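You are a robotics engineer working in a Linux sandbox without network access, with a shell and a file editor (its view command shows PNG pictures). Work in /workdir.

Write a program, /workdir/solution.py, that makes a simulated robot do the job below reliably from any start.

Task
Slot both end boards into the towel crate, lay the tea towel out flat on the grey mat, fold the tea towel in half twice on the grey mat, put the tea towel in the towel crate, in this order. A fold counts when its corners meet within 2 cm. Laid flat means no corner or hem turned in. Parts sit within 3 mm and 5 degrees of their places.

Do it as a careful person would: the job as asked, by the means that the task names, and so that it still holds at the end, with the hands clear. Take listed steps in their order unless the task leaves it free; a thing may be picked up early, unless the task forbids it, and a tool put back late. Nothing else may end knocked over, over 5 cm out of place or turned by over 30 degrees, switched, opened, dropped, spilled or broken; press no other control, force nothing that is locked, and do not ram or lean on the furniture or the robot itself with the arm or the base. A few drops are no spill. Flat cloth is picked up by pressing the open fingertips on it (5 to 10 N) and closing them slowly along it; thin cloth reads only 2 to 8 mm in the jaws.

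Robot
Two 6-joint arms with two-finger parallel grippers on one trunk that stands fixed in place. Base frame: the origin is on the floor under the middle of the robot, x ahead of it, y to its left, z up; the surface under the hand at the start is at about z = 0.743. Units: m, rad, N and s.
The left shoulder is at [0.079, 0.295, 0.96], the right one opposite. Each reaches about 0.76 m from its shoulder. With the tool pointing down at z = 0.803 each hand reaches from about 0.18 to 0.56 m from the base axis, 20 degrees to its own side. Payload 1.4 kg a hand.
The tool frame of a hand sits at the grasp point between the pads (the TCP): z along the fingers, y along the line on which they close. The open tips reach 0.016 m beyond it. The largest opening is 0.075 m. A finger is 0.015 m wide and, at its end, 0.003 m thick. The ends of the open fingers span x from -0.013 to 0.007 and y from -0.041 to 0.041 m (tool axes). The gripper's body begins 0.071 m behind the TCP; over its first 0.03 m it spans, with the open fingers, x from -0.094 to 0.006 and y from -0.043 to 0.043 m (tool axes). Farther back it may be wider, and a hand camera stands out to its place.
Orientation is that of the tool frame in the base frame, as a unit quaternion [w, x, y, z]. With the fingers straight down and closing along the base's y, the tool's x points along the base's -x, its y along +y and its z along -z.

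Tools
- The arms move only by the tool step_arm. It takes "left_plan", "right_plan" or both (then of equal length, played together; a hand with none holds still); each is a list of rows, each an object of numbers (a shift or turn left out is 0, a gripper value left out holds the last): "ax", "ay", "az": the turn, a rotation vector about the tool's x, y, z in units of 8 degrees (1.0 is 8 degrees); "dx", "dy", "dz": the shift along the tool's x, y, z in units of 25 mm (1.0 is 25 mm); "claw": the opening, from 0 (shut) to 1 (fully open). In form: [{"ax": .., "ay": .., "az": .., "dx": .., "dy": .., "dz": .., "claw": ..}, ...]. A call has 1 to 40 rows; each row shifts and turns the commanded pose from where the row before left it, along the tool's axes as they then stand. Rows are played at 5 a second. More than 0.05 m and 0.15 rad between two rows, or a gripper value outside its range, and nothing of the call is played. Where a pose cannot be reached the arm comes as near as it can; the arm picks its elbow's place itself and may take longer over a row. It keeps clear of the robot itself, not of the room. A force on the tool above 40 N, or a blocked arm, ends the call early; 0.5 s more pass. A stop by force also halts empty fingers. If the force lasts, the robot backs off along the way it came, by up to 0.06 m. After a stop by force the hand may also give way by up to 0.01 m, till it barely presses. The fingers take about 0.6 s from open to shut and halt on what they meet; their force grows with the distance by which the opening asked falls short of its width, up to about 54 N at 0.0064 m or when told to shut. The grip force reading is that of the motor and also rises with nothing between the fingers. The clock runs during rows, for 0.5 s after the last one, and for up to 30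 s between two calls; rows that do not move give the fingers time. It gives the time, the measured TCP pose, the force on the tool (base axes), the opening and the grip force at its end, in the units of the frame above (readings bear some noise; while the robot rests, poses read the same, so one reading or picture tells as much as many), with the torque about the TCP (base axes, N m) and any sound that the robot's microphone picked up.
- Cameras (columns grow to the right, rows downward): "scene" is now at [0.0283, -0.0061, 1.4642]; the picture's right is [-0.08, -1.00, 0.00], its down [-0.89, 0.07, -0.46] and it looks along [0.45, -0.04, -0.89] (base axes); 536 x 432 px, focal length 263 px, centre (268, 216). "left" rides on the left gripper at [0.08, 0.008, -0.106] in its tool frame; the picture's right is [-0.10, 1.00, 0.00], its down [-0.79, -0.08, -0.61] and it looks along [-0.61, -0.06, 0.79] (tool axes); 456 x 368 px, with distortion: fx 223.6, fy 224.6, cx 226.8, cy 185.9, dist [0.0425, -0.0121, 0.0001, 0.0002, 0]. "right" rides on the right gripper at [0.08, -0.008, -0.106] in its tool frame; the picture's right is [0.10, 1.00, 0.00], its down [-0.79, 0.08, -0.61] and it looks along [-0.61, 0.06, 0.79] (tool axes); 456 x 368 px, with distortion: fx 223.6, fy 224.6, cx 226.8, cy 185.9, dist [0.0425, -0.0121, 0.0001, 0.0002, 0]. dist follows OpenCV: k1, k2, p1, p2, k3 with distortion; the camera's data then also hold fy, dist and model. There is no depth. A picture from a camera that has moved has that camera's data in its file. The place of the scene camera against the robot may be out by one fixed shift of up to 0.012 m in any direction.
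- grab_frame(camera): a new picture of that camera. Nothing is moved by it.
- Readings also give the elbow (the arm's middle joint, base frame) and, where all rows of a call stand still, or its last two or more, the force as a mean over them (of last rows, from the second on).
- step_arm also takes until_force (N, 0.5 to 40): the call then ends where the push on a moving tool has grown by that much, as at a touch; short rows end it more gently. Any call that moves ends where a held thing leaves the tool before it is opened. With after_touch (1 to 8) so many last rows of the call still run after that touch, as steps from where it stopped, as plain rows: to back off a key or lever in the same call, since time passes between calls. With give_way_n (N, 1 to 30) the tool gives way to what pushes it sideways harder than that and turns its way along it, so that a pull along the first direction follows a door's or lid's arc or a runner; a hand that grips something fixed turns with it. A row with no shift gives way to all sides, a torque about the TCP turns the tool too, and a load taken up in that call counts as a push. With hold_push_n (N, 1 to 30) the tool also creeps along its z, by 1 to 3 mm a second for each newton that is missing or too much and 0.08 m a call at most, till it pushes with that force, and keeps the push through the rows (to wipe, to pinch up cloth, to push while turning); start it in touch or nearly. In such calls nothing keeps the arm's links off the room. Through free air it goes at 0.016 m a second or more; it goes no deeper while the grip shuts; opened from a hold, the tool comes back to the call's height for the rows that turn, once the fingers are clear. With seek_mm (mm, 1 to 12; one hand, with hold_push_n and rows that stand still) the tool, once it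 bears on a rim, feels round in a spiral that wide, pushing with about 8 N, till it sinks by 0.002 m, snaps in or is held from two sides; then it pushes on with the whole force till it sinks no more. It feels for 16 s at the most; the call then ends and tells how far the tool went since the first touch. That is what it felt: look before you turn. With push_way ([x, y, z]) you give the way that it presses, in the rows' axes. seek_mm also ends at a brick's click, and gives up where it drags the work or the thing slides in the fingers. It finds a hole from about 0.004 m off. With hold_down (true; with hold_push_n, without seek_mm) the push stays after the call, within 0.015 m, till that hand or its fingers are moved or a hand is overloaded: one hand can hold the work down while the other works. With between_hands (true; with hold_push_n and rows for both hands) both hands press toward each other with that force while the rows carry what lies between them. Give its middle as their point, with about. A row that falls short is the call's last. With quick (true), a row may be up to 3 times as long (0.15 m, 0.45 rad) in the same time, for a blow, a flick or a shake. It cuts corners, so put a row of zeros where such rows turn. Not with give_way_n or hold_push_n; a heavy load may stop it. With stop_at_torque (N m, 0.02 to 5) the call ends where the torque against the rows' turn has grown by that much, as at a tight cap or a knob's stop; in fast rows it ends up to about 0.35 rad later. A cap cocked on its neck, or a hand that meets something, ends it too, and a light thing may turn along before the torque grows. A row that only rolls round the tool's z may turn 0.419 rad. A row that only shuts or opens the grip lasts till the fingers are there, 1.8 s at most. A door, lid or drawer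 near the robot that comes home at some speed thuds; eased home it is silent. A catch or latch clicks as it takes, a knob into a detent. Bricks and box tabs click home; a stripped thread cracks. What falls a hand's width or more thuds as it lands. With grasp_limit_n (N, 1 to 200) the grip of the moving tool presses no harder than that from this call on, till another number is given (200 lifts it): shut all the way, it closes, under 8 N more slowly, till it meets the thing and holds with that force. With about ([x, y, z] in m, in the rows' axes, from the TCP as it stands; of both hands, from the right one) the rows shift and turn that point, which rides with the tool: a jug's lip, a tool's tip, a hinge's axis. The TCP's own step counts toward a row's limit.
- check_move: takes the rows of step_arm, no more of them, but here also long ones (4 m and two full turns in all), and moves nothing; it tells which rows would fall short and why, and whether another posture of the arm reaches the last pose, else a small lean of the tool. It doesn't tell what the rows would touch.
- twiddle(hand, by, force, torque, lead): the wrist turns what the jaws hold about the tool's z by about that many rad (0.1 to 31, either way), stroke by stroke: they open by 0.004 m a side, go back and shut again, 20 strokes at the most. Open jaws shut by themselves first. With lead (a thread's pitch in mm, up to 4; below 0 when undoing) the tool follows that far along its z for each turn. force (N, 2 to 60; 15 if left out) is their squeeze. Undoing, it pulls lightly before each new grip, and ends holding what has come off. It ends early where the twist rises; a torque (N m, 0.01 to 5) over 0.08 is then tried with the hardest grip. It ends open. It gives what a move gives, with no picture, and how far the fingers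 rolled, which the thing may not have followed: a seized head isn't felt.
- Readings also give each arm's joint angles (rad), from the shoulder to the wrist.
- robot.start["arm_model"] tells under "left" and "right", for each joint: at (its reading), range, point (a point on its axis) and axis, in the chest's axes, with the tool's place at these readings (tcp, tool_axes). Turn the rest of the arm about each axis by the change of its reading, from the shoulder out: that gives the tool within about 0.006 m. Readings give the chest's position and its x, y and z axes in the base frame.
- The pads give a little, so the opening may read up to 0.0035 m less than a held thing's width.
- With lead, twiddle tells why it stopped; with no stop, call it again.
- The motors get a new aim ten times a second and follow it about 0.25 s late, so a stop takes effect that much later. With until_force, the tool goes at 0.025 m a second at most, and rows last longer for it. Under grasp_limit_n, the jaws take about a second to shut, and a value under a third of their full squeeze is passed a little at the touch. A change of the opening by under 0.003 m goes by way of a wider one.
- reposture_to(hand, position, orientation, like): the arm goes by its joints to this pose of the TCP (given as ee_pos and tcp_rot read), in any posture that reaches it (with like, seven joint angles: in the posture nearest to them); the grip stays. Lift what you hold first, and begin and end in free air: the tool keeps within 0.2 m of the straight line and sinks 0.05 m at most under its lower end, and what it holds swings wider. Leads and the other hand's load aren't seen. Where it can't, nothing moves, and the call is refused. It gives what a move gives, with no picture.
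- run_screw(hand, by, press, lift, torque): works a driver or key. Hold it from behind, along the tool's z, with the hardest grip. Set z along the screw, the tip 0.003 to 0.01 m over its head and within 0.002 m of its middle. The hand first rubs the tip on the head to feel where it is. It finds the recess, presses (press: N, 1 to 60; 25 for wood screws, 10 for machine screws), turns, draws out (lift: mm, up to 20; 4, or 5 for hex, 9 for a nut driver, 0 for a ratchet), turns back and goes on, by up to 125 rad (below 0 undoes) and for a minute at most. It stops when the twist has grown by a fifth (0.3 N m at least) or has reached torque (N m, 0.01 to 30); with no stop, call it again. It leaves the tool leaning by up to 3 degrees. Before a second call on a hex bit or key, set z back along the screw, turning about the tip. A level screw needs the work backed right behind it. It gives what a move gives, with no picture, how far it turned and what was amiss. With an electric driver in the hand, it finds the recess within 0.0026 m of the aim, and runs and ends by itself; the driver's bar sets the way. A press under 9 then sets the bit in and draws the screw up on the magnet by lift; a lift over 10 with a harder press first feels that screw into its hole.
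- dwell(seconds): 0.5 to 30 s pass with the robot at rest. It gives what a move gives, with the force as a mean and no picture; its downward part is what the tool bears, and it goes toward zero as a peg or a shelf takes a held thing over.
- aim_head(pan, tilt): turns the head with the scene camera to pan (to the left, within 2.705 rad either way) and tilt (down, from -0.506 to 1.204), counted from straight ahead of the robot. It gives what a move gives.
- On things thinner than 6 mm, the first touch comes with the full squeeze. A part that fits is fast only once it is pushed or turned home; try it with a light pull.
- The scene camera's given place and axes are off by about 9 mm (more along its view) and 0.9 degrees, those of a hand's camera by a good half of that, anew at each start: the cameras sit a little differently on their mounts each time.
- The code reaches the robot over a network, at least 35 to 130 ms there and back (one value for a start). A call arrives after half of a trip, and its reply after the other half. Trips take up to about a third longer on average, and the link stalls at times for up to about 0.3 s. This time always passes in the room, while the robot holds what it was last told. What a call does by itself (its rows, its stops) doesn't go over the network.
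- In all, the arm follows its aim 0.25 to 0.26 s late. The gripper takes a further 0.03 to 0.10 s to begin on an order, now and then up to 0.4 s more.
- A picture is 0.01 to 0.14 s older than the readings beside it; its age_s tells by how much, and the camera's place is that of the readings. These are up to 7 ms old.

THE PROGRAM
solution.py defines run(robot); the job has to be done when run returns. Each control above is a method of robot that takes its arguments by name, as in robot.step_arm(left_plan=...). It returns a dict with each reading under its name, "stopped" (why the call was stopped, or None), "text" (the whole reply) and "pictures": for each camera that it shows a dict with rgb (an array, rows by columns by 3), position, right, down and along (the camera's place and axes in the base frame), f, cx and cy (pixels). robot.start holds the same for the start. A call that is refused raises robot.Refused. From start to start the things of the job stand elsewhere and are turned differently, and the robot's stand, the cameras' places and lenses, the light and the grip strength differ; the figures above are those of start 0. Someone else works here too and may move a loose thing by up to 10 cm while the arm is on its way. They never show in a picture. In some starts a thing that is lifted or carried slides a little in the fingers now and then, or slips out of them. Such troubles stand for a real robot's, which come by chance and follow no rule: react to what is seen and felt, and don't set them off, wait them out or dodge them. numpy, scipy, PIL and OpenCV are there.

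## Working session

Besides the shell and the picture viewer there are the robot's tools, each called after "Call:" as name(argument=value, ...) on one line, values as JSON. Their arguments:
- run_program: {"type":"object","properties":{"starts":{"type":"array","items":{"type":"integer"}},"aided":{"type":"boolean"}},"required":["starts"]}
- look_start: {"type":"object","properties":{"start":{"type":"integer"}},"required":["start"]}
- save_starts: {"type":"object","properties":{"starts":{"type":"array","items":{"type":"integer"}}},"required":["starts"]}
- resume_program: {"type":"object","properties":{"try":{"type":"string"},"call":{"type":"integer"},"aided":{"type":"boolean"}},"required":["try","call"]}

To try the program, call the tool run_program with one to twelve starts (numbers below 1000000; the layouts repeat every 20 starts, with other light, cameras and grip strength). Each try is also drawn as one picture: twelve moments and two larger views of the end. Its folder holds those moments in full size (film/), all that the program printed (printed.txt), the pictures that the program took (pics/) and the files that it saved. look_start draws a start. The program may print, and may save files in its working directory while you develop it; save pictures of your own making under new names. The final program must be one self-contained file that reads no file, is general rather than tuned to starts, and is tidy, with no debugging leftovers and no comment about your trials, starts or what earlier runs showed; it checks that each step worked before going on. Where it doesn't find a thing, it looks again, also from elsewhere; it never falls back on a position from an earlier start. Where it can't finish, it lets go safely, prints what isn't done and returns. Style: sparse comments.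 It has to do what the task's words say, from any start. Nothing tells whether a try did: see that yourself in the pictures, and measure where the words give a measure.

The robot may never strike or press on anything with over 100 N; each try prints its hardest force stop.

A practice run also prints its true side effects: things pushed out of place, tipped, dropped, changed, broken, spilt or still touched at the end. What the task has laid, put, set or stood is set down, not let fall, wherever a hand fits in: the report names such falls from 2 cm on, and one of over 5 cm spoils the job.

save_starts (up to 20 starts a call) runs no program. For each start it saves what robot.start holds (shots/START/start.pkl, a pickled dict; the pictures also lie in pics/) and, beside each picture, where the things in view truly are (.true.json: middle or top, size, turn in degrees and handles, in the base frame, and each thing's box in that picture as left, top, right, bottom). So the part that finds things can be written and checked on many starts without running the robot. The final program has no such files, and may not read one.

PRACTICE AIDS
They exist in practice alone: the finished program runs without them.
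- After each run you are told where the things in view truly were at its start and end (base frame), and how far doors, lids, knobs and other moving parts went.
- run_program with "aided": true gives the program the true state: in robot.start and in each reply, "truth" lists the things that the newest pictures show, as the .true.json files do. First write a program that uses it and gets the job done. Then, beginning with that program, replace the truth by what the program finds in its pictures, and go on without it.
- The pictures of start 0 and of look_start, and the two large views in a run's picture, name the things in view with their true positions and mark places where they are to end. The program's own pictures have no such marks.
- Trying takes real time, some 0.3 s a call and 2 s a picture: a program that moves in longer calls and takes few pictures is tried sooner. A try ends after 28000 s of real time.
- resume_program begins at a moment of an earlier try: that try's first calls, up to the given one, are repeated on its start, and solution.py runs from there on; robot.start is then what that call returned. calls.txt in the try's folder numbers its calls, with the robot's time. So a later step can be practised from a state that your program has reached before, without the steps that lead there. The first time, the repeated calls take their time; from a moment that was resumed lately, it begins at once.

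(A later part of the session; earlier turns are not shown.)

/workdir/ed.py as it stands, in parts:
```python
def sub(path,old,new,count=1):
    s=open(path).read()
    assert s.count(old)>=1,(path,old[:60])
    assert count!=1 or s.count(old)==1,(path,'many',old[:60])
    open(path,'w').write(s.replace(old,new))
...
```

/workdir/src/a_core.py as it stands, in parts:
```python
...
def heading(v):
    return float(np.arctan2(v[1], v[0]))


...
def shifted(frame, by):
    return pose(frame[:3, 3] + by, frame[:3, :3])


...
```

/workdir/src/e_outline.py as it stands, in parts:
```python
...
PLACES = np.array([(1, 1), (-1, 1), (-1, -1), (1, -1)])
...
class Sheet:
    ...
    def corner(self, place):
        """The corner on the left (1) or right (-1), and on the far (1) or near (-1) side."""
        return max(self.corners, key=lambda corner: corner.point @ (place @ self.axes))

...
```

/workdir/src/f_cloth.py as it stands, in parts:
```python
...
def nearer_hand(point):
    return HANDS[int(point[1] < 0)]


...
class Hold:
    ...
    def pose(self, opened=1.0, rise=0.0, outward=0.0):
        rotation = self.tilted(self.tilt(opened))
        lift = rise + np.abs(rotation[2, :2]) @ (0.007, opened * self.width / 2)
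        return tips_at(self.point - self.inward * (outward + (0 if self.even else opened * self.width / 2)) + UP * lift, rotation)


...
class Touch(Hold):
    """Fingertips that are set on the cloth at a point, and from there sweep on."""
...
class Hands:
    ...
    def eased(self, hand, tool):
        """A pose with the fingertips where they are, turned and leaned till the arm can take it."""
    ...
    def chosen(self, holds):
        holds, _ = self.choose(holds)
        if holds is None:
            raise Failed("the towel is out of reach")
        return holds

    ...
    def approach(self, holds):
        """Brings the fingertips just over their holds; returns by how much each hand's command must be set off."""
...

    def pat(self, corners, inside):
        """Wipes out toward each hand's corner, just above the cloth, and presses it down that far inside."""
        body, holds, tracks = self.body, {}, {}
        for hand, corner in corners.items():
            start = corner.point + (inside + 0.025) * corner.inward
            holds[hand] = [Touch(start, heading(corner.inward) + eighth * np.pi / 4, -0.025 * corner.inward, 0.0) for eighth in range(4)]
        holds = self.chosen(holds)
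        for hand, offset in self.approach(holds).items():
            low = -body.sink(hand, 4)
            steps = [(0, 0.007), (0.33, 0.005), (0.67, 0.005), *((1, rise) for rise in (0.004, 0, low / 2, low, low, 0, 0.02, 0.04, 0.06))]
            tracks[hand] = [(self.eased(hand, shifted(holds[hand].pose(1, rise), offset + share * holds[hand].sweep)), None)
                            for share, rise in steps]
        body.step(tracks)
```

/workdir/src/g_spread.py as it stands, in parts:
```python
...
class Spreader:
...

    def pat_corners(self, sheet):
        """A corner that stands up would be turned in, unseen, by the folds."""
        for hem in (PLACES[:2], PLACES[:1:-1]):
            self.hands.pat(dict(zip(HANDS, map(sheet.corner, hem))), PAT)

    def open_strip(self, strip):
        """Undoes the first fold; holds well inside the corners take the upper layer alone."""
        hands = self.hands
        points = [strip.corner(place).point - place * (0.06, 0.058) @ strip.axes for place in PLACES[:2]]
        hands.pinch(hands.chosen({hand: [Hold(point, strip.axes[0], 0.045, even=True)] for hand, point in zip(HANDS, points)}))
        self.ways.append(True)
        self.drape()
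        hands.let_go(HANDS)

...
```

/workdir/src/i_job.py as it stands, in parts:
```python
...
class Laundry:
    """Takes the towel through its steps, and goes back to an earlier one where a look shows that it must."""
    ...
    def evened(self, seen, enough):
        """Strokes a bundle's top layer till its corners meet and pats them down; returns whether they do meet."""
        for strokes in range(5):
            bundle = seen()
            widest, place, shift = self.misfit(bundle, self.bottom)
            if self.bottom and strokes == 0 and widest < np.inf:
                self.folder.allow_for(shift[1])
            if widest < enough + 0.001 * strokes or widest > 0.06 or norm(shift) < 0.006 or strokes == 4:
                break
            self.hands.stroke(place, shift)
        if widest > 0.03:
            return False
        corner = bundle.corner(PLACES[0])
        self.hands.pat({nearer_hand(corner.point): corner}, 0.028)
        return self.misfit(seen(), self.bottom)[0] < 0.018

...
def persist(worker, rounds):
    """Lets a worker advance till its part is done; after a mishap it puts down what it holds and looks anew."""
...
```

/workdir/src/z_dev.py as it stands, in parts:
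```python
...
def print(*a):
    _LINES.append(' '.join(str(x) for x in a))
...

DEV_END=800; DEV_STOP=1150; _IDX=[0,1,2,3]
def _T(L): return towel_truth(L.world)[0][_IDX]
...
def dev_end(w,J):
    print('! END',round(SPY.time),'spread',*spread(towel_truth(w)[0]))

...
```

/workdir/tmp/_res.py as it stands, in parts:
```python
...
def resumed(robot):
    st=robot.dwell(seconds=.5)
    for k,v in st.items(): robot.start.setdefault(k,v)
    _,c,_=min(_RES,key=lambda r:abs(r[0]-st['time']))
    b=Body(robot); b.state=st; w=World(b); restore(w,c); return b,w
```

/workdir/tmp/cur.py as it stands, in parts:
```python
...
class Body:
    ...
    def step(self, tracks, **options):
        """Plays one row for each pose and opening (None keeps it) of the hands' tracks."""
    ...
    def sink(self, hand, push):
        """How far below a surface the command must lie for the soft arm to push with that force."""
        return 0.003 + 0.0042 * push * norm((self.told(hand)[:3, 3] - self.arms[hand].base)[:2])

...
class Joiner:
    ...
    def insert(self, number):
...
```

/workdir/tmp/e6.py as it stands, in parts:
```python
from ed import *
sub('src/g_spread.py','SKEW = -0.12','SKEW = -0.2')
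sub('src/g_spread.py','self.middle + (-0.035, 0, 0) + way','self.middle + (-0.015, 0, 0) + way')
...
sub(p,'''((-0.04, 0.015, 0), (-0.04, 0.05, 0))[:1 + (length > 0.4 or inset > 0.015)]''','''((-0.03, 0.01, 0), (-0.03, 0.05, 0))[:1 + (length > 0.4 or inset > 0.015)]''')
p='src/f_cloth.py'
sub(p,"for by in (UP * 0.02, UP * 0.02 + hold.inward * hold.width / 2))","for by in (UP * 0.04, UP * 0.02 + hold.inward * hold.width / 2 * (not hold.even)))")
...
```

Call:
resume_program(try="104_start176", call=199, aided=true)

```text
start 176: the program ran to its end; ended at 397 s after 16 calls; force stops 0; side effects: none; picture: runs/108_start176/film.png
truly, at the start (base frame, m): end board middle [0.285, 0.325, 0.778], turned -110.0 degrees; end board middle [0.332, 0.309, 0.778], turned -110.0 degrees; tea towel middle [0.498, 0.309, 0.759], its own corners [[0.451, 0.386, 0.741], [0.403, 0.274, 0.741], [0.595, 0.3, 0.741], [0.554, 0.376, 0.741]], 24% lying open; grey mat top [0.445, -0.07, 0.743], turned -90.0 degrees; towel crate top [0.405, -0.465, 0.748], turned -90.0 degrees; board rest middle [0.309, 0.317, 0.75], turned -110.0 degrees; towel crate middle [0.405, -0.465, 0.77], turned -90.0 degrees
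truly, at the end (base frame, m): end board middle [0.24, -0.465, 0.781], turned 90.0 degrees; end board middle [0.57, -0.466, 0.781], turned -90.0 degrees; tea towel middle [0.396, -0.074, 0.745], its own corners [[0.247, -0.298, 0.747], [0.561, -0.277, 0.755], [0.544, 0.154, 0.745], [0.233, 0.135, 0.744]], 100% lying open; grey mat top [0.445, -0.07, 0.743], turned -90.0 degrees; towel crate middle [0.405, -0.465, 0.77], turned -90.0 degrees; board rest middle [0.308, 0.317, 0.75], turned -109.0 degrees
! [573, -288, 745] [[251, -299, 747], [564, -276, 759], [549, 152, 745], [237, 134, 744]]
! down [568, -281, 747] [568, -284, 743]
! up [565, -279, 755]
! down [572, -284, 745] [565, -280, 754]
! up [565, -279, 755]
wall 48 cpu 1
```

```bash
cd /workdir; cat > tmp/e.py <<'E'
from ed import *
s=open('src/g_spread.py').read()
a=s.index('    def pat_corners'); b=s.index('    def open_strip')
open('src/g_spread.py','w').write(s[:a]+s[b:])
s=open('src/f_cloth.py').read()
a=s.index('    def pat(self')
open('src/f_cloth.py','w').write(s[:a]+'''    def pat(self, corner):
        """Wipes out toward a corner, just above the cloth, and presses it down."""
        hand, start, sweep = nearer_hand(corner.point), corner.point + 0.053 * corner.inward, -0.025 * corner.inward
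        hold = self.chosen({hand: [Touch(start, heading(sweep) + eighth * np.pi / 4, sweep, 0.0) for eighth in range(4)]})[hand]
        offset, low = self.approach({hand: hold})[hand], -self.body.sink(hand, 4)
        steps = [(0, 0.007), (0.33, 0.005), (0.67, 0.005), *((1, rise) for rise in (0.004, 0, low / 2, low, low, 0, 0.02, 0.04, 0.06))]
        self.body.step({hand: [(self.eased(hand, shifted(hold.pose(1, rise), offset + share * sweep)), None) for share, rise in steps]})
''')
sub('src/i_job.py','''        corner = bundle.corner(PLACES[0])
        self.hands.pat({nearer_hand(corner.point): corner}, 0.028)
''','''        self.hands.pat(bundle.corner(PLACES[0]))
''')
E
python3 -c "import sys;sys.path.insert(0,'.');exec(open('tmp/e.py').read())"
cat > tmp/x22.py <<'E'

DEV_END=0; DEV_STOP=560
def run(robot):
    b,w=resumed(robot); La=Laundry(w); La.lenience=4
    print('!',persist(La,6)); dev_end(w,None)
E
./mkres tmp/x22.py 104_start176:199
```

```text
(no output)
```

Call:
resume_program(try="104_start176", call=199, aided=true)

```text
start 176: the program ran to its end; ended at 711 s after 160 calls; force stops 0; side effects: none; picture: runs/109_start176/film.png
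truly, at the start (base frame, m): end board middle [0.285, 0.325, 0.778], turned -110.0 degrees; end board middle [0.332, 0.309, 0.778], turned -110.0 degrees; tea towel middle [0.498, 0.309, 0.759], its own corners [[0.451, 0.386, 0.741], [0.403, 0.274, 0.741], [0.595, 0.3, 0.741], [0.554, 0.376, 0.741]], 24% lying open; grey mat top [0.445, -0.07, 0.743], turned -90.0 degrees; towel crate top [0.405, -0.465, 0.748], turned -90.0 degrees; board rest middle [0.309, 0.317, 0.75], turned -110.0 degrees; towel crate middle [0.405, -0.465, 0.77], turned -90.0 degrees
truly, at the end (base frame, m): end board middle [0.24, -0.465, 0.781], turned 90.0 degrees; end board middle [0.57, -0.466, 0.781], turned -90.0 degrees; tea towel middle [0.359, -0.023, 0.751], its own corners [[0.266, -0.222, 0.744], [0.383, -0.02, 0.767], [0.543, 0.149, 0.744], [0.302, 0.129, 0.757]], 39% lying open; grey mat top [0.445, -0.07, 0.743], turned -90.0 degrees; towel crate top [0.405, -0.465, 0.748], turned -90.0 degrees; board rest middle [0.308, 0.317, 0.75], turned -109.0 degrees; towel crate middle [0.405, -0.465, 0.77], turned -90.0 degrees
! False
! END 711 spread 463 463
wall 834 cpu 21
```

```bash
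cd /workdir; grep -v gather runs/109_start176/out.txt | cut -c1-220
```

```text
[2 370s] crate 194 0.9194 0.0002
[2 370s] look 1.01 1.0 [0.7, 0.3, 0.7, 0.6] [432, 444, 325, 315] dent 7
[2 370s] flaws [(2, 0.97), (3, 0.95), (7, 0.96), (4, 0.96)]
[2 370s] FLAT 1.0
[7 388s] pinch {'left': ([391, 126], 4, 0.045, 0.0, 'c2:136', 0.003), 'right': ([402, -280], -178, 0.045, 0.0, 'c1:130', 0.0025)}
[12 392s] taut 0.0163 0.4077
[18 408s] crate 194 0.9238 0.0004
[18 408s] STATE 1 0.52 [439, 437, 163, 162] lt,rt,rb-lb [[2, 2], [-422, -2], [-438, 3]] gaps [3, 16, 439]
[18 408s] strip true [-2, -2] seen [0, -2] 0.97 B 164 q 0.9 | true [15, 5] seen [1, -1] 0.98 B 164 q 0.8 |
[34 432s] scooped 420 0
[39 454s] crate 195 0.9286 0.0005
[39 454s] STATE 2 0.26 [215, 219, 171, 165] lt,rt,rb-lb [[2, 1], [1, -2], [7, -2]] gaps [2, 5, 7]
[40 454s] crate 199 0.9431 0.0003
[40 454s] bundle 2 0 top [8, -6] 0.97 out [4, -4] err [0, 3] lt,rt,rb [[2, 1], [1, -2], [7, -2]] spread 7 13
[40 454s] bundle 2 1 top [-2, -4] 0.97 out [-1, 0] [223, 172]
[45 467s] crate 197 0.9292 0.0003
[45 467s] bundle 2 0 top [7, -4] 0.97 out [3, 0] err [0, 3] lt,rt,rb [[2, 1], [1, -1], [6, 0]] spread 6 13
[45 467s] bundle 2 1 top [-1, -3] 0.97 out [0, 2] [222, 173]
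[46 467s] crate 200 0.9479 0.0003
[59 484s] scooped 422 0
[61 488s] crate 123 0.7593 0.0008
[61 488s] trailing 0.1705 0.0725
[66 503s] crate 186 0.93 0.0004
[66 503s] STATE 3 0.26 [209, 218, 169, 160] lt,rt,rb-lb [[-3, 3], [-2, 0], [1, 0]] gaps [4, 3, 5]
[66 503s] in crate [-62, -8]
[68 506s] bundle 3 0 top [0, -1] 0.92 out [0, 0] err [2, -3] lt,rt,rb [[-3, 3], [-2, 0], [1, 0]] spread 5 10
[68 506s] bundle 3 1 top [0, -1] 0.91 out [0, 0] [213, 162]
[73 518s] bundle 3 0 top [-3, 0] 0.92 out [0, 0] err [-1, -2] lt,rt,rb [[-3, 3], [-2, 0], [1, 0]] spread 5 9
[73 518s] bundle 3 1 top [0, 0] 0.91 out [0, 0] [206, 162]
[73 518s] DONE 5 9
[75 520s] crate 187 0.935 0.0004
[75 520s] UNDO
[79 530s] pinch {'right': ([443, -399], 176, 0.06, 0.0, 'c3:6', 0.0051)}
[81 535s] hang 0.223 [19, 21, 18, 248]
[89 552s] pinch {'left': ([411, -135], -106, 0.042, 0.7, 'c3:24', 0.0025)}
[93 558s] taut 0.0234 0.239
[99 572s] crate 195 0.933 0.0001
[99 572s] look 0.33 0.32 [0.0, 0.0, 0.0, 0.0] [280, 223, 150, 141] dent 117
[103 585s] pinch {'left': ([303, 31], -92, 0.06, 0.0, 'c3:41', 0.0036)}
[105 589s] hang 0.3075 [290, 402, 215, 17]
[115 608s] pinch {'right': ([538, 24], 91, 0.06, 0.0, 'c1:55', 0.0031)}
[119 614s] taut 0.0151 0.3703
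[125 632s] crate 193 0.919 0.0003
[125 632s] look 0.41 0.41 [0.0, 0.0, 0.0, 0.7] [391, 361, 85, 237] dent 124
[129 646s] pinch {'left': ([464, 10], -117, 0.042, 0.66, 'c2:20', 0.0022)}
[131 650s] hang 0.4797 [478, 375, 2, 299]
[139 669s] pinch {'right': ([360, 29], 30, 0.06, 0.0, 'c0:58', 0.0047)}
[143 676s] taut 0.0146 0.4408
[146 683s] neighbours [(np.float64(0.98), 'left', [526, 21], 0.85)]
[152 695s] pinch {'left': ([478, -18], -124, 0.042, 0.85, 'c3:21', 0.0021)}
[156 700s] taut 0.0201 0.3321
! False
! END 711 spread 463 463
```

```bash
cd /workdir; cat tmp/t111.py; ./py tmp/t111.py 109_start176 0 12 0.36
```

```text
import cv2,glob,numpy as np,sys,json
s=sys.argv[1]; a=int(sys.argv[2]); cols=int(sys.argv[3]); sc=float(sys.argv[4])
fs=sorted(glob.glob(f'runs/{s}/pics/*_scene.png'),key=lambda p:int(p.split('/')[-1].split('_')[0]))
fs=[f for f in fs if int(f.split('/')[-1].split('_')[0])>=a]
ims=[]
for f in fs:
    im=cv2.imread(f); j=json.load(open(f[:-3]+'json'))
    P=np.array(j['position']);R=np.array([j['right'],j['down'],j['along']])
    xs=np.arange(.72,.18,-.002/sc); ys=np.arange(.22,-.6,-.002/sc)
    X,Y=np.meshgrid(xs,ys,indexing='ij'); Q=(np.stack([X,Y,0*X+.75],-1)-P)@R.T
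    im=cv2.remap(im,np.float32(j['cx']+j['f']*Q[...,0]/Q[...,2]),np.float32(j['cy']+j['f']*Q[...,1]/Q[...,2]),cv2.INTER_CUBIC)
    cv2.putText(im,f.split("/")[-1].split('_')[0],(2,10),0,.35,(0,255,255),1); ims.append(im)
while len(ims)%cols: ims.append(0*ims[0])
cv2.imwrite('tmp/v.png',np.vstack([np.hstack(ims[i:i+cols]) for i in range(0,len(ims),cols)]))
print(len(fs))
23
```

```bash
cd /workdir; sed -i 's/^DEV_END=800; DEV_STOP=1150/DEV_END=0; DEV_STOP=900/' src/z_dev.py; python3 final.py; wc solution.py; sed -n 1,480p solution.py
```

```text
unused set()
unused in awkward {'_outward'}
2338 lines; longest 140
  2338  14159 120761 solution.py
"""Slots two end boards into a crate, then spreads, folds and stows a tea towel."""
import contextlib
import copy
import itertools
import re

import cv2
import numpy as np
from scipy import ndimage, optimize
from scipy.spatial.transform import Rotation

HANDS = ("left", "right")
SIDE = {"left": 1.0, "right": -1.0}
OTHER = {"left": "right", "right": "left"}
UP = np.array([0.0, 0.0, 1.0])
TIP = 0.016
TABLE_Z, MAT_Z = 0.74, 0.743
PLATFORM = np.array([0.156, 0.83])


class Failed(Exception):
    """A step could not be done."""


class Unseen(Failed):
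    """A thing was not found in a picture."""


# ---------------------------------------------------------------- geometry

def unit(v):
    v = np.asarray(v, float)
    return v / max(np.linalg.norm(v), 1e-12)


def norm(v):
    return float(np.linalg.norm(v))


def turn(vector):
    return cv2.Rodrigues(np.asarray(vector, float))[0]


def turn_vector(matrix):
    return Rotation.from_matrix(matrix).as_rotvec()


def wrap(angle, period=2 * np.pi):
    return (angle + period / 2) % period - period / 2


def heading(v):
    return float(np.arctan2(v[1], v[0]))


def level(angle):
    return np.array([np.cos(angle), np.sin(angle), 0.0])


def at(xy, z):
    return np.array([xy[0], xy[1], z], float)


def pose(position, rotation=np.eye(3)):
    matrix = np.eye(4)
    matrix[:3, :3] = rotation
    matrix[:3, 3] = position
    return matrix


def inverse(frame):
    return pose(-frame[:3, :3].T @ frame[:3, 3], frame[:3, :3].T)


def apply(frame, points):
    return np.asarray(points, float) @ frame[:3, :3].T + frame[:3, 3]


def shifted(frame, by):
    return pose(frame[:3, 3] + by, frame[:3, :3])


def nudged(frame, by):
    """A frame shifted and turned about its own origin along the outer axes."""
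    return pose(frame[:3, 3] + by[:3], turn(by[3:6]) @ frame[:3, :3])


def blend(a, b, share):
    spin = turn_vector(a[:3, :3].T @ b[:3, :3])
    return pose(a[:3, 3] + share * (b[:3, 3] - a[:3, 3]), a[:3, :3] @ turn(share * spin))


def gap(a, b):
    return norm(a[:3, 3] - b[:3, 3]), norm(turn_vector(a[:3, :3].T @ b[:3, :3]))


def downward(yaw=0.0, lean=0.0, toward=None):
    """Fingers down, the camera looking along yaw; the tips then swing by lean toward a heading."""
    swing = np.cross(level(yaw if toward is None else toward), UP)
    return turn(lean * swing) @ turn(yaw * UP) @ np.diag([-1.0, 1.0, -1.0])


# ---------------------------------------------------------------- kinematics

class Arm:
    """Closed-form inverse kinematics: a swivel, three joints in one plane, a side swing and a roll."""

    def __init__(self, model, chest):
        self.used = [i for i, axis in enumerate(model["axis"]) if norm(axis) > 0.5]
        self.rest = np.array(model["at"])[self.used]
        self.range = np.array(model["range"])[self.used]
        self.points = points = apply(chest, np.array(model["point"])[self.used])
        self.axes = axes = np.array([chest[:3, :3] @ unit(model["axis"][i]) for i in self.used])
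        self.tool = chest @ pose(model["tcp"], Rotation.from_matrix(np.array(model["tool_axes"]).T).as_matrix())
        self.base = points[0]
        wrist = points[5] + axes[5] * ((points[4] - points[5]) @ axes[5])
        self.wrist = apply(inverse(self.tool), wrist)
        out = level(heading(wrist - self.base))
        self.shoulder = np.array([(points[1] - self.base) @ out, points[1, 2]])
        self.links = [norm(points[2] - points[1]), norm(points[3] - points[2]), norm(wrist - points[3])]
        across = np.cross(UP, out)
        swing = unit(np.cross(wrist - points[3], across))
        self.signs = np.sign([axes[0] @ UP, *(axes[1:4] @ across), axes[4] @ swing, axes[5] @ self.tool[:3, 2]])
        self.zero = self.rest - self.signs * self.angles(self.tool)

    def angles(self, tool):
        wrist = apply(tool, self.wrist)
        swivel = heading(wrist - self.base)
        out = level(swivel)
        across = np.array([-out[1], out[0], 0.0])
        pointing = tool[:3, 2]
        pitch = np.arctan2(pointing @ out, pointing[2])
        reach = np.array([(wrist - self.base) @ out, wrist[2]]) - self.shoulder
        reach -= self.links[2] * np.array([np.sin(pitch), np.cos(pitch)])
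        upper, fore = self.links[:2]
        cosine = np.clip((reach @ reach - upper ** 2 - fore ** 2) / (2 * upper * fore), -0.999, 0.987)
        elbow = np.arccos(cosine)
        lift = np.arctan2(*reach) - np.arctan2(fore * np.sin(elbow), upper + fore * cosine)
        swing = UP * np.sin(pitch) - out * np.cos(pitch)
        roll = np.arctan2(tool[:3, 1] @ swing, -tool[:3, 0] @ swing)
        return np.array([swivel, lift, elbow, pitch - lift - elbow, np.arcsin(np.clip(pointing @ across, -1, 1)), roll])

    def joints(self, tool):
        middle = self.range.mean(1)
        return middle + wrap(self.zero + self.signs * self.angles(tool) - middle)

    def room(self, tool):
        """How far (rad) a pose stays from the ends of the joints; below zero it is out of reach."""
        joints = self.joints(tool)
        return float(min((joints - self.range[:, 0]).min(), (self.range[:, 1] - joints).min(), (joints[2] - 0.41) / 1.7))

    def nearest(self, tool):
        """The pose itself, or one close to it that the joints allow."""
        return tool if self.room(tool) > 0.01 else self.forward(self.joints(tool).clip(self.range[:, 0] + 0.01, self.range[:, 1] - 0.01))

    def chain(self, joints):
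        """The places and axes of the joints, and the pose of the tool."""
        frame, points, axes = np.eye(4), [], []
        for point, axis, angle in zip(self.points, self.axes, joints - self.rest):
            points.append(apply(frame, point))
            axes.append(frame[:3, :3] @ axis)
            spin = turn(axis * angle)
            frame = frame @ pose(point - spin @ point, spin)
        return np.array(points), np.array(axes), frame @ self.tool

    def forward(self, joints):
        return self.chain(joints)[2]

    def balls(self, tool, width):
        """Balls (x, y, z, radius) that cover the hand and then the forearm."""
        joints = self.chain(self.joints(tool))[0]
        hand = np.array([(0, 0, 0, 0.014 + 0.4 * width), (-0.02, 0, -0.04, 0.033 + 0.4 * width), (-0.044, 0, -0.085, 0.055),
                         (-0.044, 0, -0.135, 0.048), (0.035, 0, -0.12, 0.025), (0.087, 0, -0.113, 0.03)])
        centres = np.vstack([apply(tool, hand[:, :3]), joints[4], np.linspace(joints[3], joints[2], 5)])
        return np.c_[centres, np.r_[hand[:, 3], np.full(6, 0.057)]]

    def off_trunk(self, tool, width):
        """How far the arm stays from the robot's mast, its platform and the arm's own column."""
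        balls = self.balls(tool, width)
        mast = np.linalg.norm(np.maximum(np.abs(balls[:, :2]) - (0.145, 0.07), 0), axis=1) - np.minimum(balls[:, 3], 0.045)
        above = np.maximum(balls[:7, 2] - self.shoulder[1], 0)
        column = np.linalg.norm(np.c_[balls[:7, :2] - self.base[:2], above], axis=1) - balls[:7, 3] - 0.075
        fingers = apply(tool, [(x, side * (width / 2 + 0.027), TIP) for x in (-0.094, 0.007) for side in (-1, 1)])
        balls = np.vstack([balls[2:], np.c_[fingers, np.zeros(4)]])
        beyond = balls[:, [0, 2]] - PLATFORM
        platform = np.linalg.norm(np.maximum(beyond, 0), axis=1) + np.minimum(beyond.max(1), 0) - balls[:, 3]
        return float(min(mast.min(), column.min(), platform.min()))

    def bearing(self, point):
        return heading(np.asarray(point)[:2] - self.base[:2])


def apart(balls, others):
    """The gap between two sets of balls; leading axes broadcast."""
    a, b = balls[..., :, None, :], others[..., None, :, :]
    return (np.linalg.norm(a[..., :3] - b[..., :3], axis=-1) - a[..., 3] - b[..., 3]).min((-1, -2))


class Drift:
    """A Kalman filter for how far a hand lies from its readings: tool, joint zeros, sag and arm base."""

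    def __init__(self, arm, wrist=(0.0, 0.0)):
        self.arm = arm
        self.settled = False
        self.values = np.r_[-0.0007, 0, -0.0018, np.zeros(6), wrist, 0, np.radians([-1.2, -0.6, -1.9, -5.7]),
                            0.002, 0, -0.003, 0, -0.015, 0]
        spread = np.r_[0.0006, 0.0006, 0.0015, np.radians([0.4, 0.4, 0.4, 0.7, 0.7, 0.7, 2, 2, 2, 1, 1, 1, 1.5]),
                       0.014, 0.012, 0.003, 0.006, 0.006, 0.015]
        self.doubt = np.diag(spread ** 2)
        self.noise = np.diag(np.r_[np.full(3, 0.0007), np.full(3, 0.002)] ** 2)

    def slopes(self, told):
        points, axes, _ = self.arm.chain(self.arm.joints(told))
        swings = np.c_[np.cross(axes, told[:3, 3] - points), axes].T
        levers = np.cross(axes, apply(told, (-0.044, 0, -0.1)) - points)[:, 2]
        base = np.eye(6)
        base[:3, 3:] = np.cross(np.eye(3), told[:3, 3] - self.arm.base).T
        return np.hstack([np.kron(np.eye(2), told[:3, :3]), swings, (swings * levers)[:, 1:5], base])

    def true(self, told):
        return nudged(told, self.slopes(told) @ self.values)

    def told(self, true):
        guess = nudged(true, -self.slopes(true) @ self.values)
        return nudged(true, -self.slopes(guess) @ self.values)

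    def covariance(self, told):
        slopes = self.slopes(told)
        return slopes @ self.doubt @ slopes.T + self.noise

    def learn(self, told, change, left_over):
        """Takes in that the hand was found off by change, with that covariance left over."""
        before = self.covariance(told)
        gain = self.doubt @ self.slopes(told).T @ np.linalg.inv(before)
        self.values = self.values + gain @ change
        self.doubt = self.doubt - gain @ (before - left_over) @ gain.T


# ---------------------------------------------------------------- pictures

class View:
    """A picture, freed of lens distortion, with the pose of its camera."""

    def __init__(self, picture):
        self.lens = np.array([[picture["f"], 0, picture["cx"] - 0.5],
                              [0, picture.get("fy", picture["f"]), picture["cy"] - 0.5], [0, 0, 1.0]])
        self.rgb = np.ascontiguousarray(picture["rgb"], np.uint8)
        if picture.get("dist") is not None:
            size = self.rgb.shape[1::-1]
            maps = cv2.initUndistortRectifyMap(self.lens, np.array(picture["dist"], float), None, self.lens, size, cv2.CV_32FC1)
            self.rgb = cv2.remap(self.rgb, *maps, cv2.INTER_CUBIC, borderMode=cv2.BORDER_REPLICATE)
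        axes = np.array([picture["right"], picture["down"], picture["along"]]).T
        self.told = pose(picture["position"], Rotation.from_matrix(axes).as_matrix())
        self.pose = self.told
        self.smooth = cv2.GaussianBlur(self.rgb.astype(np.float32), (0, 0), 0.7)
        self.hidden = np.zeros(self.rgb.shape[:2], np.uint8)
        self.agreement = 0.0

    def project(self, points, camera=None):
        local = apply(inverse(self.pose if camera is None else camera), points)
        return (local / np.maximum(local[..., 2:], 1e-3)) @ self.lens[:2].T

    def rays(self, pixels, camera=None):
        pixels = np.asarray(pixels, float)
        local = np.concatenate([pixels, np.ones_like(pixels[..., :1])], -1) @ np.linalg.inv(self.lens).T
        return local @ (self.pose if camera is None else camera)[:3, :3].T

    def on_level(self, pixels, z, camera=None):
        origin = (self.pose if camera is None else camera)[:3, 3]
        rays = self.rays(pixels, camera)
        return origin + rays * (z - origin[2]) / np.minimum(rays[..., 2:], -1e-3)


# ---------------------------------------------------------------- motion

OPENING = 0.075
EMPTY = 0.0008
CRUISE = 0.92
ROW_KEYS = ("dx", "dy", "dz", "ax", "ay", "az")
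ROW_UNITS = np.repeat([0.025, np.radians(8)], 3)


def row_between(a, b):
    step = inverse(a) @ b
    return dict(zip(ROW_KEYS, (np.r_[step[:3, 3], turn_vector(step[:3, :3])] / ROW_UNITS).round(5).tolist()))


def row_step(row):
    values = ROW_UNITS * [row.get(key, 0.0) for key in ROW_KEYS]
    return pose(values[:3], turn(values[3:]))


def subdivided(tracks, longest):
    """Puts in rows wherever a step of a hand shifts or turns farther than one row may."""
    finer = {hand: track[:1] for hand, track in tracks.items()}
    for legs in zip(*(zip(track, track[1:]) for track in tracks.values())):
        count = int(max(max(gap(a[0], b[0]) / longest) for a, b in legs)) + 1
        for track, ((a, _), (b, width)) in zip(finer.values(), legs):
            track += [(blend(a, b, part / count), width) for part in range(1, count + 1)]
    return finer


def paced(paths, speed, spin):
    """Resamples the hands' paths together into one pose a row."""
    legs = max(map(len, paths.values())) - 1
    paths = {hand: path + path[-1:] * (legs + 1 - len(path)) for hand, path in paths.items()}
    seconds = [max(max(np.divide(gap(*path[leg:leg + 2]), (speed, spin))) for path in paths.values()) + 1e-6 for leg in range(legs)]
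    clock = np.r_[0, np.cumsum(seconds)]
    places = np.interp(np.linspace(0, clock[-1], int(5 * clock[-1]) + 2)[1:], clock, np.arange(legs + 1)).clip(0, legs - 1e-9)
    return {hand: [blend(*path[int(place):int(place) + 2], place % 1) for place in places] for hand, path in paths.items()}


class Body:
    """The robot, moved through true poses in the base frame."""

    def __init__(self, robot):
        self.robot = robot
        self.state = robot.start
        chest = pose(self.state["chest position"], np.array(self.state["chest axes"]).T)
        self.arms = {hand: Arm(robot.start["arm_model"][hand], chest) for hand in HANDS}
        self.drift = {hand: Drift(arm) for hand, arm in self.arms.items()}
        self.command = {hand: self.told(hand) for hand in HANDS}

    def told(self, hand):
        w, x, y, z = self.state[hand + "_tcp_rot"]
        return pose(self.state[hand + "_ee_pos"], Rotation.from_quat([x, y, z, w]).as_matrix())

    def tool(self, hand):
        return self.drift[hand].true(self.told(hand))

    def aim(self, hand):
        return self.drift[hand].true(self.command[hand])

    def width(self, hand):
        return self.state[hand + "_grip_width"]

    def grips(self, hand):
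        return self.width(hand) > EMPTY and (self.width(hand) < 0.01 or self.state[hand + "_grip_force"] > 3)

    def look(self, camera):
        return View(self.robot.grab_frame(camera=camera)["pictures"][camera])

    def gaze(self, pan, tilt):
        self.park()
        self.state = self.robot.aim_head(pan=pan, tilt=tilt)

    def play(self, rows, **options):
        """Plays rows of step_arm and returns why they ended early, if they did."""
        try:
            self.state = self.robot.step_arm(**{hand + "_plan": plan for hand, plan in rows.items()}, **options)
        except self.robot.Refused as refusal:
            raise Failed(f"a move was refused: {refusal}") from refusal
        reason = self.state["stopped"] or next((f"{key}: {self.state[key]}" for key in self.state if "out of reach" in key), None)
        for hand, plan in rows.items():
            self.command[hand] = self.told(hand) if reason else np.linalg.multi_dot([self.command[hand], *map(row_step, plan)])
        return reason

    def jaws(self, widths, **options):
        self.play({hand: [{"claw": width / OPENING}, {}] for hand, width in widths.items()}, **options)

    def step(self, tracks, **options):
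        """Plays one row for each pose and opening (None keeps it) of the hands' tracks."""
        tracks = {hand: [(self.arms[hand].nearest(self.drift[hand].told(tool)), width) for tool, width in track]
                  for hand, track in tracks.items()}
        longest = np.array([0.048, 0.145]) * (3 if options.get("quick") else 1)
        while any(tracks.values()):
            tracks = subdivided({hand: [(self.command[hand], None), *track] for hand, track in tracks.items()}, longest)
            rows = {hand: [row_between(last, told) | ({} if width is None else {"claw": float(np.clip(width / OPENING, 0, 1))})
                           for (last, _), (told, width) in zip(track, track[1:41])] for hand, track in tracks.items()}
            holding = [hand for hand in HANDS if self.grips(hand)]
            reason = self.play(rows, **options)
            if reason and ("left the tool" not in reason or any(self.width(hand) < EMPTY for hand in holding)):
                raise Failed(reason)
            played = int(re.search(r"\d+", f"{reason} 40")[0])
            tracks = {hand: track[1 + max(played, 1):] for hand, track in tracks.items()}

    def follow(self, paths, speed=0.2, spin=0.6, width=None, **options):
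        """Leads the hands together through their lists of poses."""
        paths = paced({hand: [self.aim(hand), *path] for hand, path in paths.items()}, speed, spin)
        widths = width if isinstance(width, dict) else dict.fromkeys(paths, width)
        self.step({hand: [(tool, widths[hand]) for tool in path] for hand, path in paths.items()}, **options)

    def move(self, hand, *path, **options):
        self.follow({hand: path}, **options)

    def sink(self, hand, push):
        """How far below a surface the command must lie for the soft arm to push with that force."""
        return 0.003 + 0.0042 * push * norm((self.told(hand)[:3, 3] - self.arms[hand].base)[:2])

    def astray(self, hand):
        """How far, sideways, the hand has come to rest from its command."""
        return at((self.told(hand) - self.command[hand])[:3, 3], 0.0)

    def room(self, hand, tool):
        return self.arms[hand].room(self.drift[hand].told(tool))

    def off_trunk(self, hand, tool, width=0.0):
        return self.arms[hand].off_trunk(self.drift[hand].told(tool), width)

    def in_reach(self, hand, goal, about=(0, 0, 0)):
        """The pose, leaned about a point of the tool as far as the arm's reach or the trunk demands."""
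        arm, point = self.arms[hand], apply(goal, about)
        swing = np.cross(level(arm.bearing(point)), UP)
        found = []
        for lean in np.radians([*range(0, -27 * int(point[0] < 0.35), -3), *range(0, 110, 2)]):
            rotation = turn(lean * swing) @ goal[:3, :3]
            leaned = pose(point - rotation @ about, rotation)
            if arm.room(leaned) > 0 and self.room(hand, leaned) > 0.08:
                found.append((self.off_trunk(hand, leaned, self.width(hand)), leaned))
                if found[-1][0] > 0.01 or len(found) > 9:
                    break
        if not found:
            raise Failed(f"the {hand} hand cannot reach {point.round(2)}")
        return max(found, key=lambda option: option[0])[1]

    def risen(self, hand, tool):
        return self.in_reach(hand, shifted(tool, UP * (CRUISE - tool[2, 3]))) if tool[2, 3] < CRUISE else tool

    def waiting(self, hand, swivel=0.0):
        angle = SIDE[hand] * swivel
        return pose(at(self.arms[hand].base + 0.29 * level(angle), 0.97), downward(angle))

    def route(self, hand, *stops):
        """Joint-wise from stop to stop, kept at the cruising height."""
        arm = self.arms[hand]
        joints = [arm.joints(stop) for stop in stops]
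        between = [arm.forward(q) for a, b in zip(joints, joints[1:]) for q in np.linspace(a, b, 12 // (len(stops) - 1) + 1)[1:]]
        return [self.risen(hand, tool) if tool[2, 3] < CRUISE - 0.01 else tool for tool in between]

    def between_arms(self, paths):
        """The least gap between the arms along paths of equal length."""
        return float(apart(*(np.array([self.arms[hand].balls(tool, self.width(hand)) for tool in paths.get(hand, [self.tool(hand)])])
                             for hand in HANDS)).min())

    def clearance(self, paths):
        trunk = min(self.off_trunk(hand, tool, self.width(hand)) for hand, path in paths.items() for tool in path)
        return min(trunk, self.between_arms(paths) - 0.008)

    def aloft(self, tools):
        """Poses at the cruising height over these, moved aside where the arms would meet there."""
        for aside in (0.0, 0.03, 0.06, 0.09):
            risen = {hand: self.risen(hand, shifted(tool, (0, SIDE[hand] * aside, 0))) for hand, tool in tools.items()}
            if self.between_arms({hand: [tool] for hand, tool in risen.items()}) > 0.04:
                break
        return risen

    def travel(self, goals, width=None, speed=0.22):
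        """Up, across and down to the goals, by the first way that keeps the arms clear."""
        starts, ends = self.aloft({hand: self.aim(hand) for hand in goals}), self.aloft(goals)
        enough = min(0.015, self.clearance({hand: [starts[hand], ends[hand]] for hand in goals}) - 0.004)
        ways = []
        for detours, late in itertools.product(((), HANDS[:1], HANDS[1:], HANDS), (None, *HANDS)):
            paths = {}
            for hand in goals:
                route = self.route(hand, starts[hand], *[self.waiting(hand)] * (hand in detours), ends[hand])
                paths[hand] = [starts[hand]] * 8 + route if hand == late else [starts[hand]] + route + route[-1:] * 7
            ways.append((self.clearance(paths), paths))
            if ways[-1][0] > enough:
                break
        room, paths = max(ways, key=lambda way: way[0])
        if room < enough - 0.02:
            raise Failed("the arms have no clear way")
        self.follow({hand: path + [goals[hand]] for hand, path in paths.items()}, speed=speed, spin=0.68, width=width)

    def park(self, hands=HANDS):
        goals = {hand: self.waiting(hand, 1.1) for hand in hands}
        goals = {hand: goal for hand, goal in goals.items() if gap(self.tool(hand), goal)[0] > 0.06}
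        if goals:
            self.travel(goals)

    def lower_and_open(self):
        """The last resort for letting go: straight down to the table, as far as the hands get."""
        for hand in filter(self.grips, HANDS):
            tool = self.tool(hand)
            with contextlib.suppress(Failed):
                self.move(hand, self.in_reach(hand, shifted(tool, UP * min(TABLE_Z + 0.06 - tool[2, 3], 0))), speed=0.05)
        self.jaws(dict.fromkeys(HANDS, OPENING))


# ---------------------------------------------------------------- edge fitting
```

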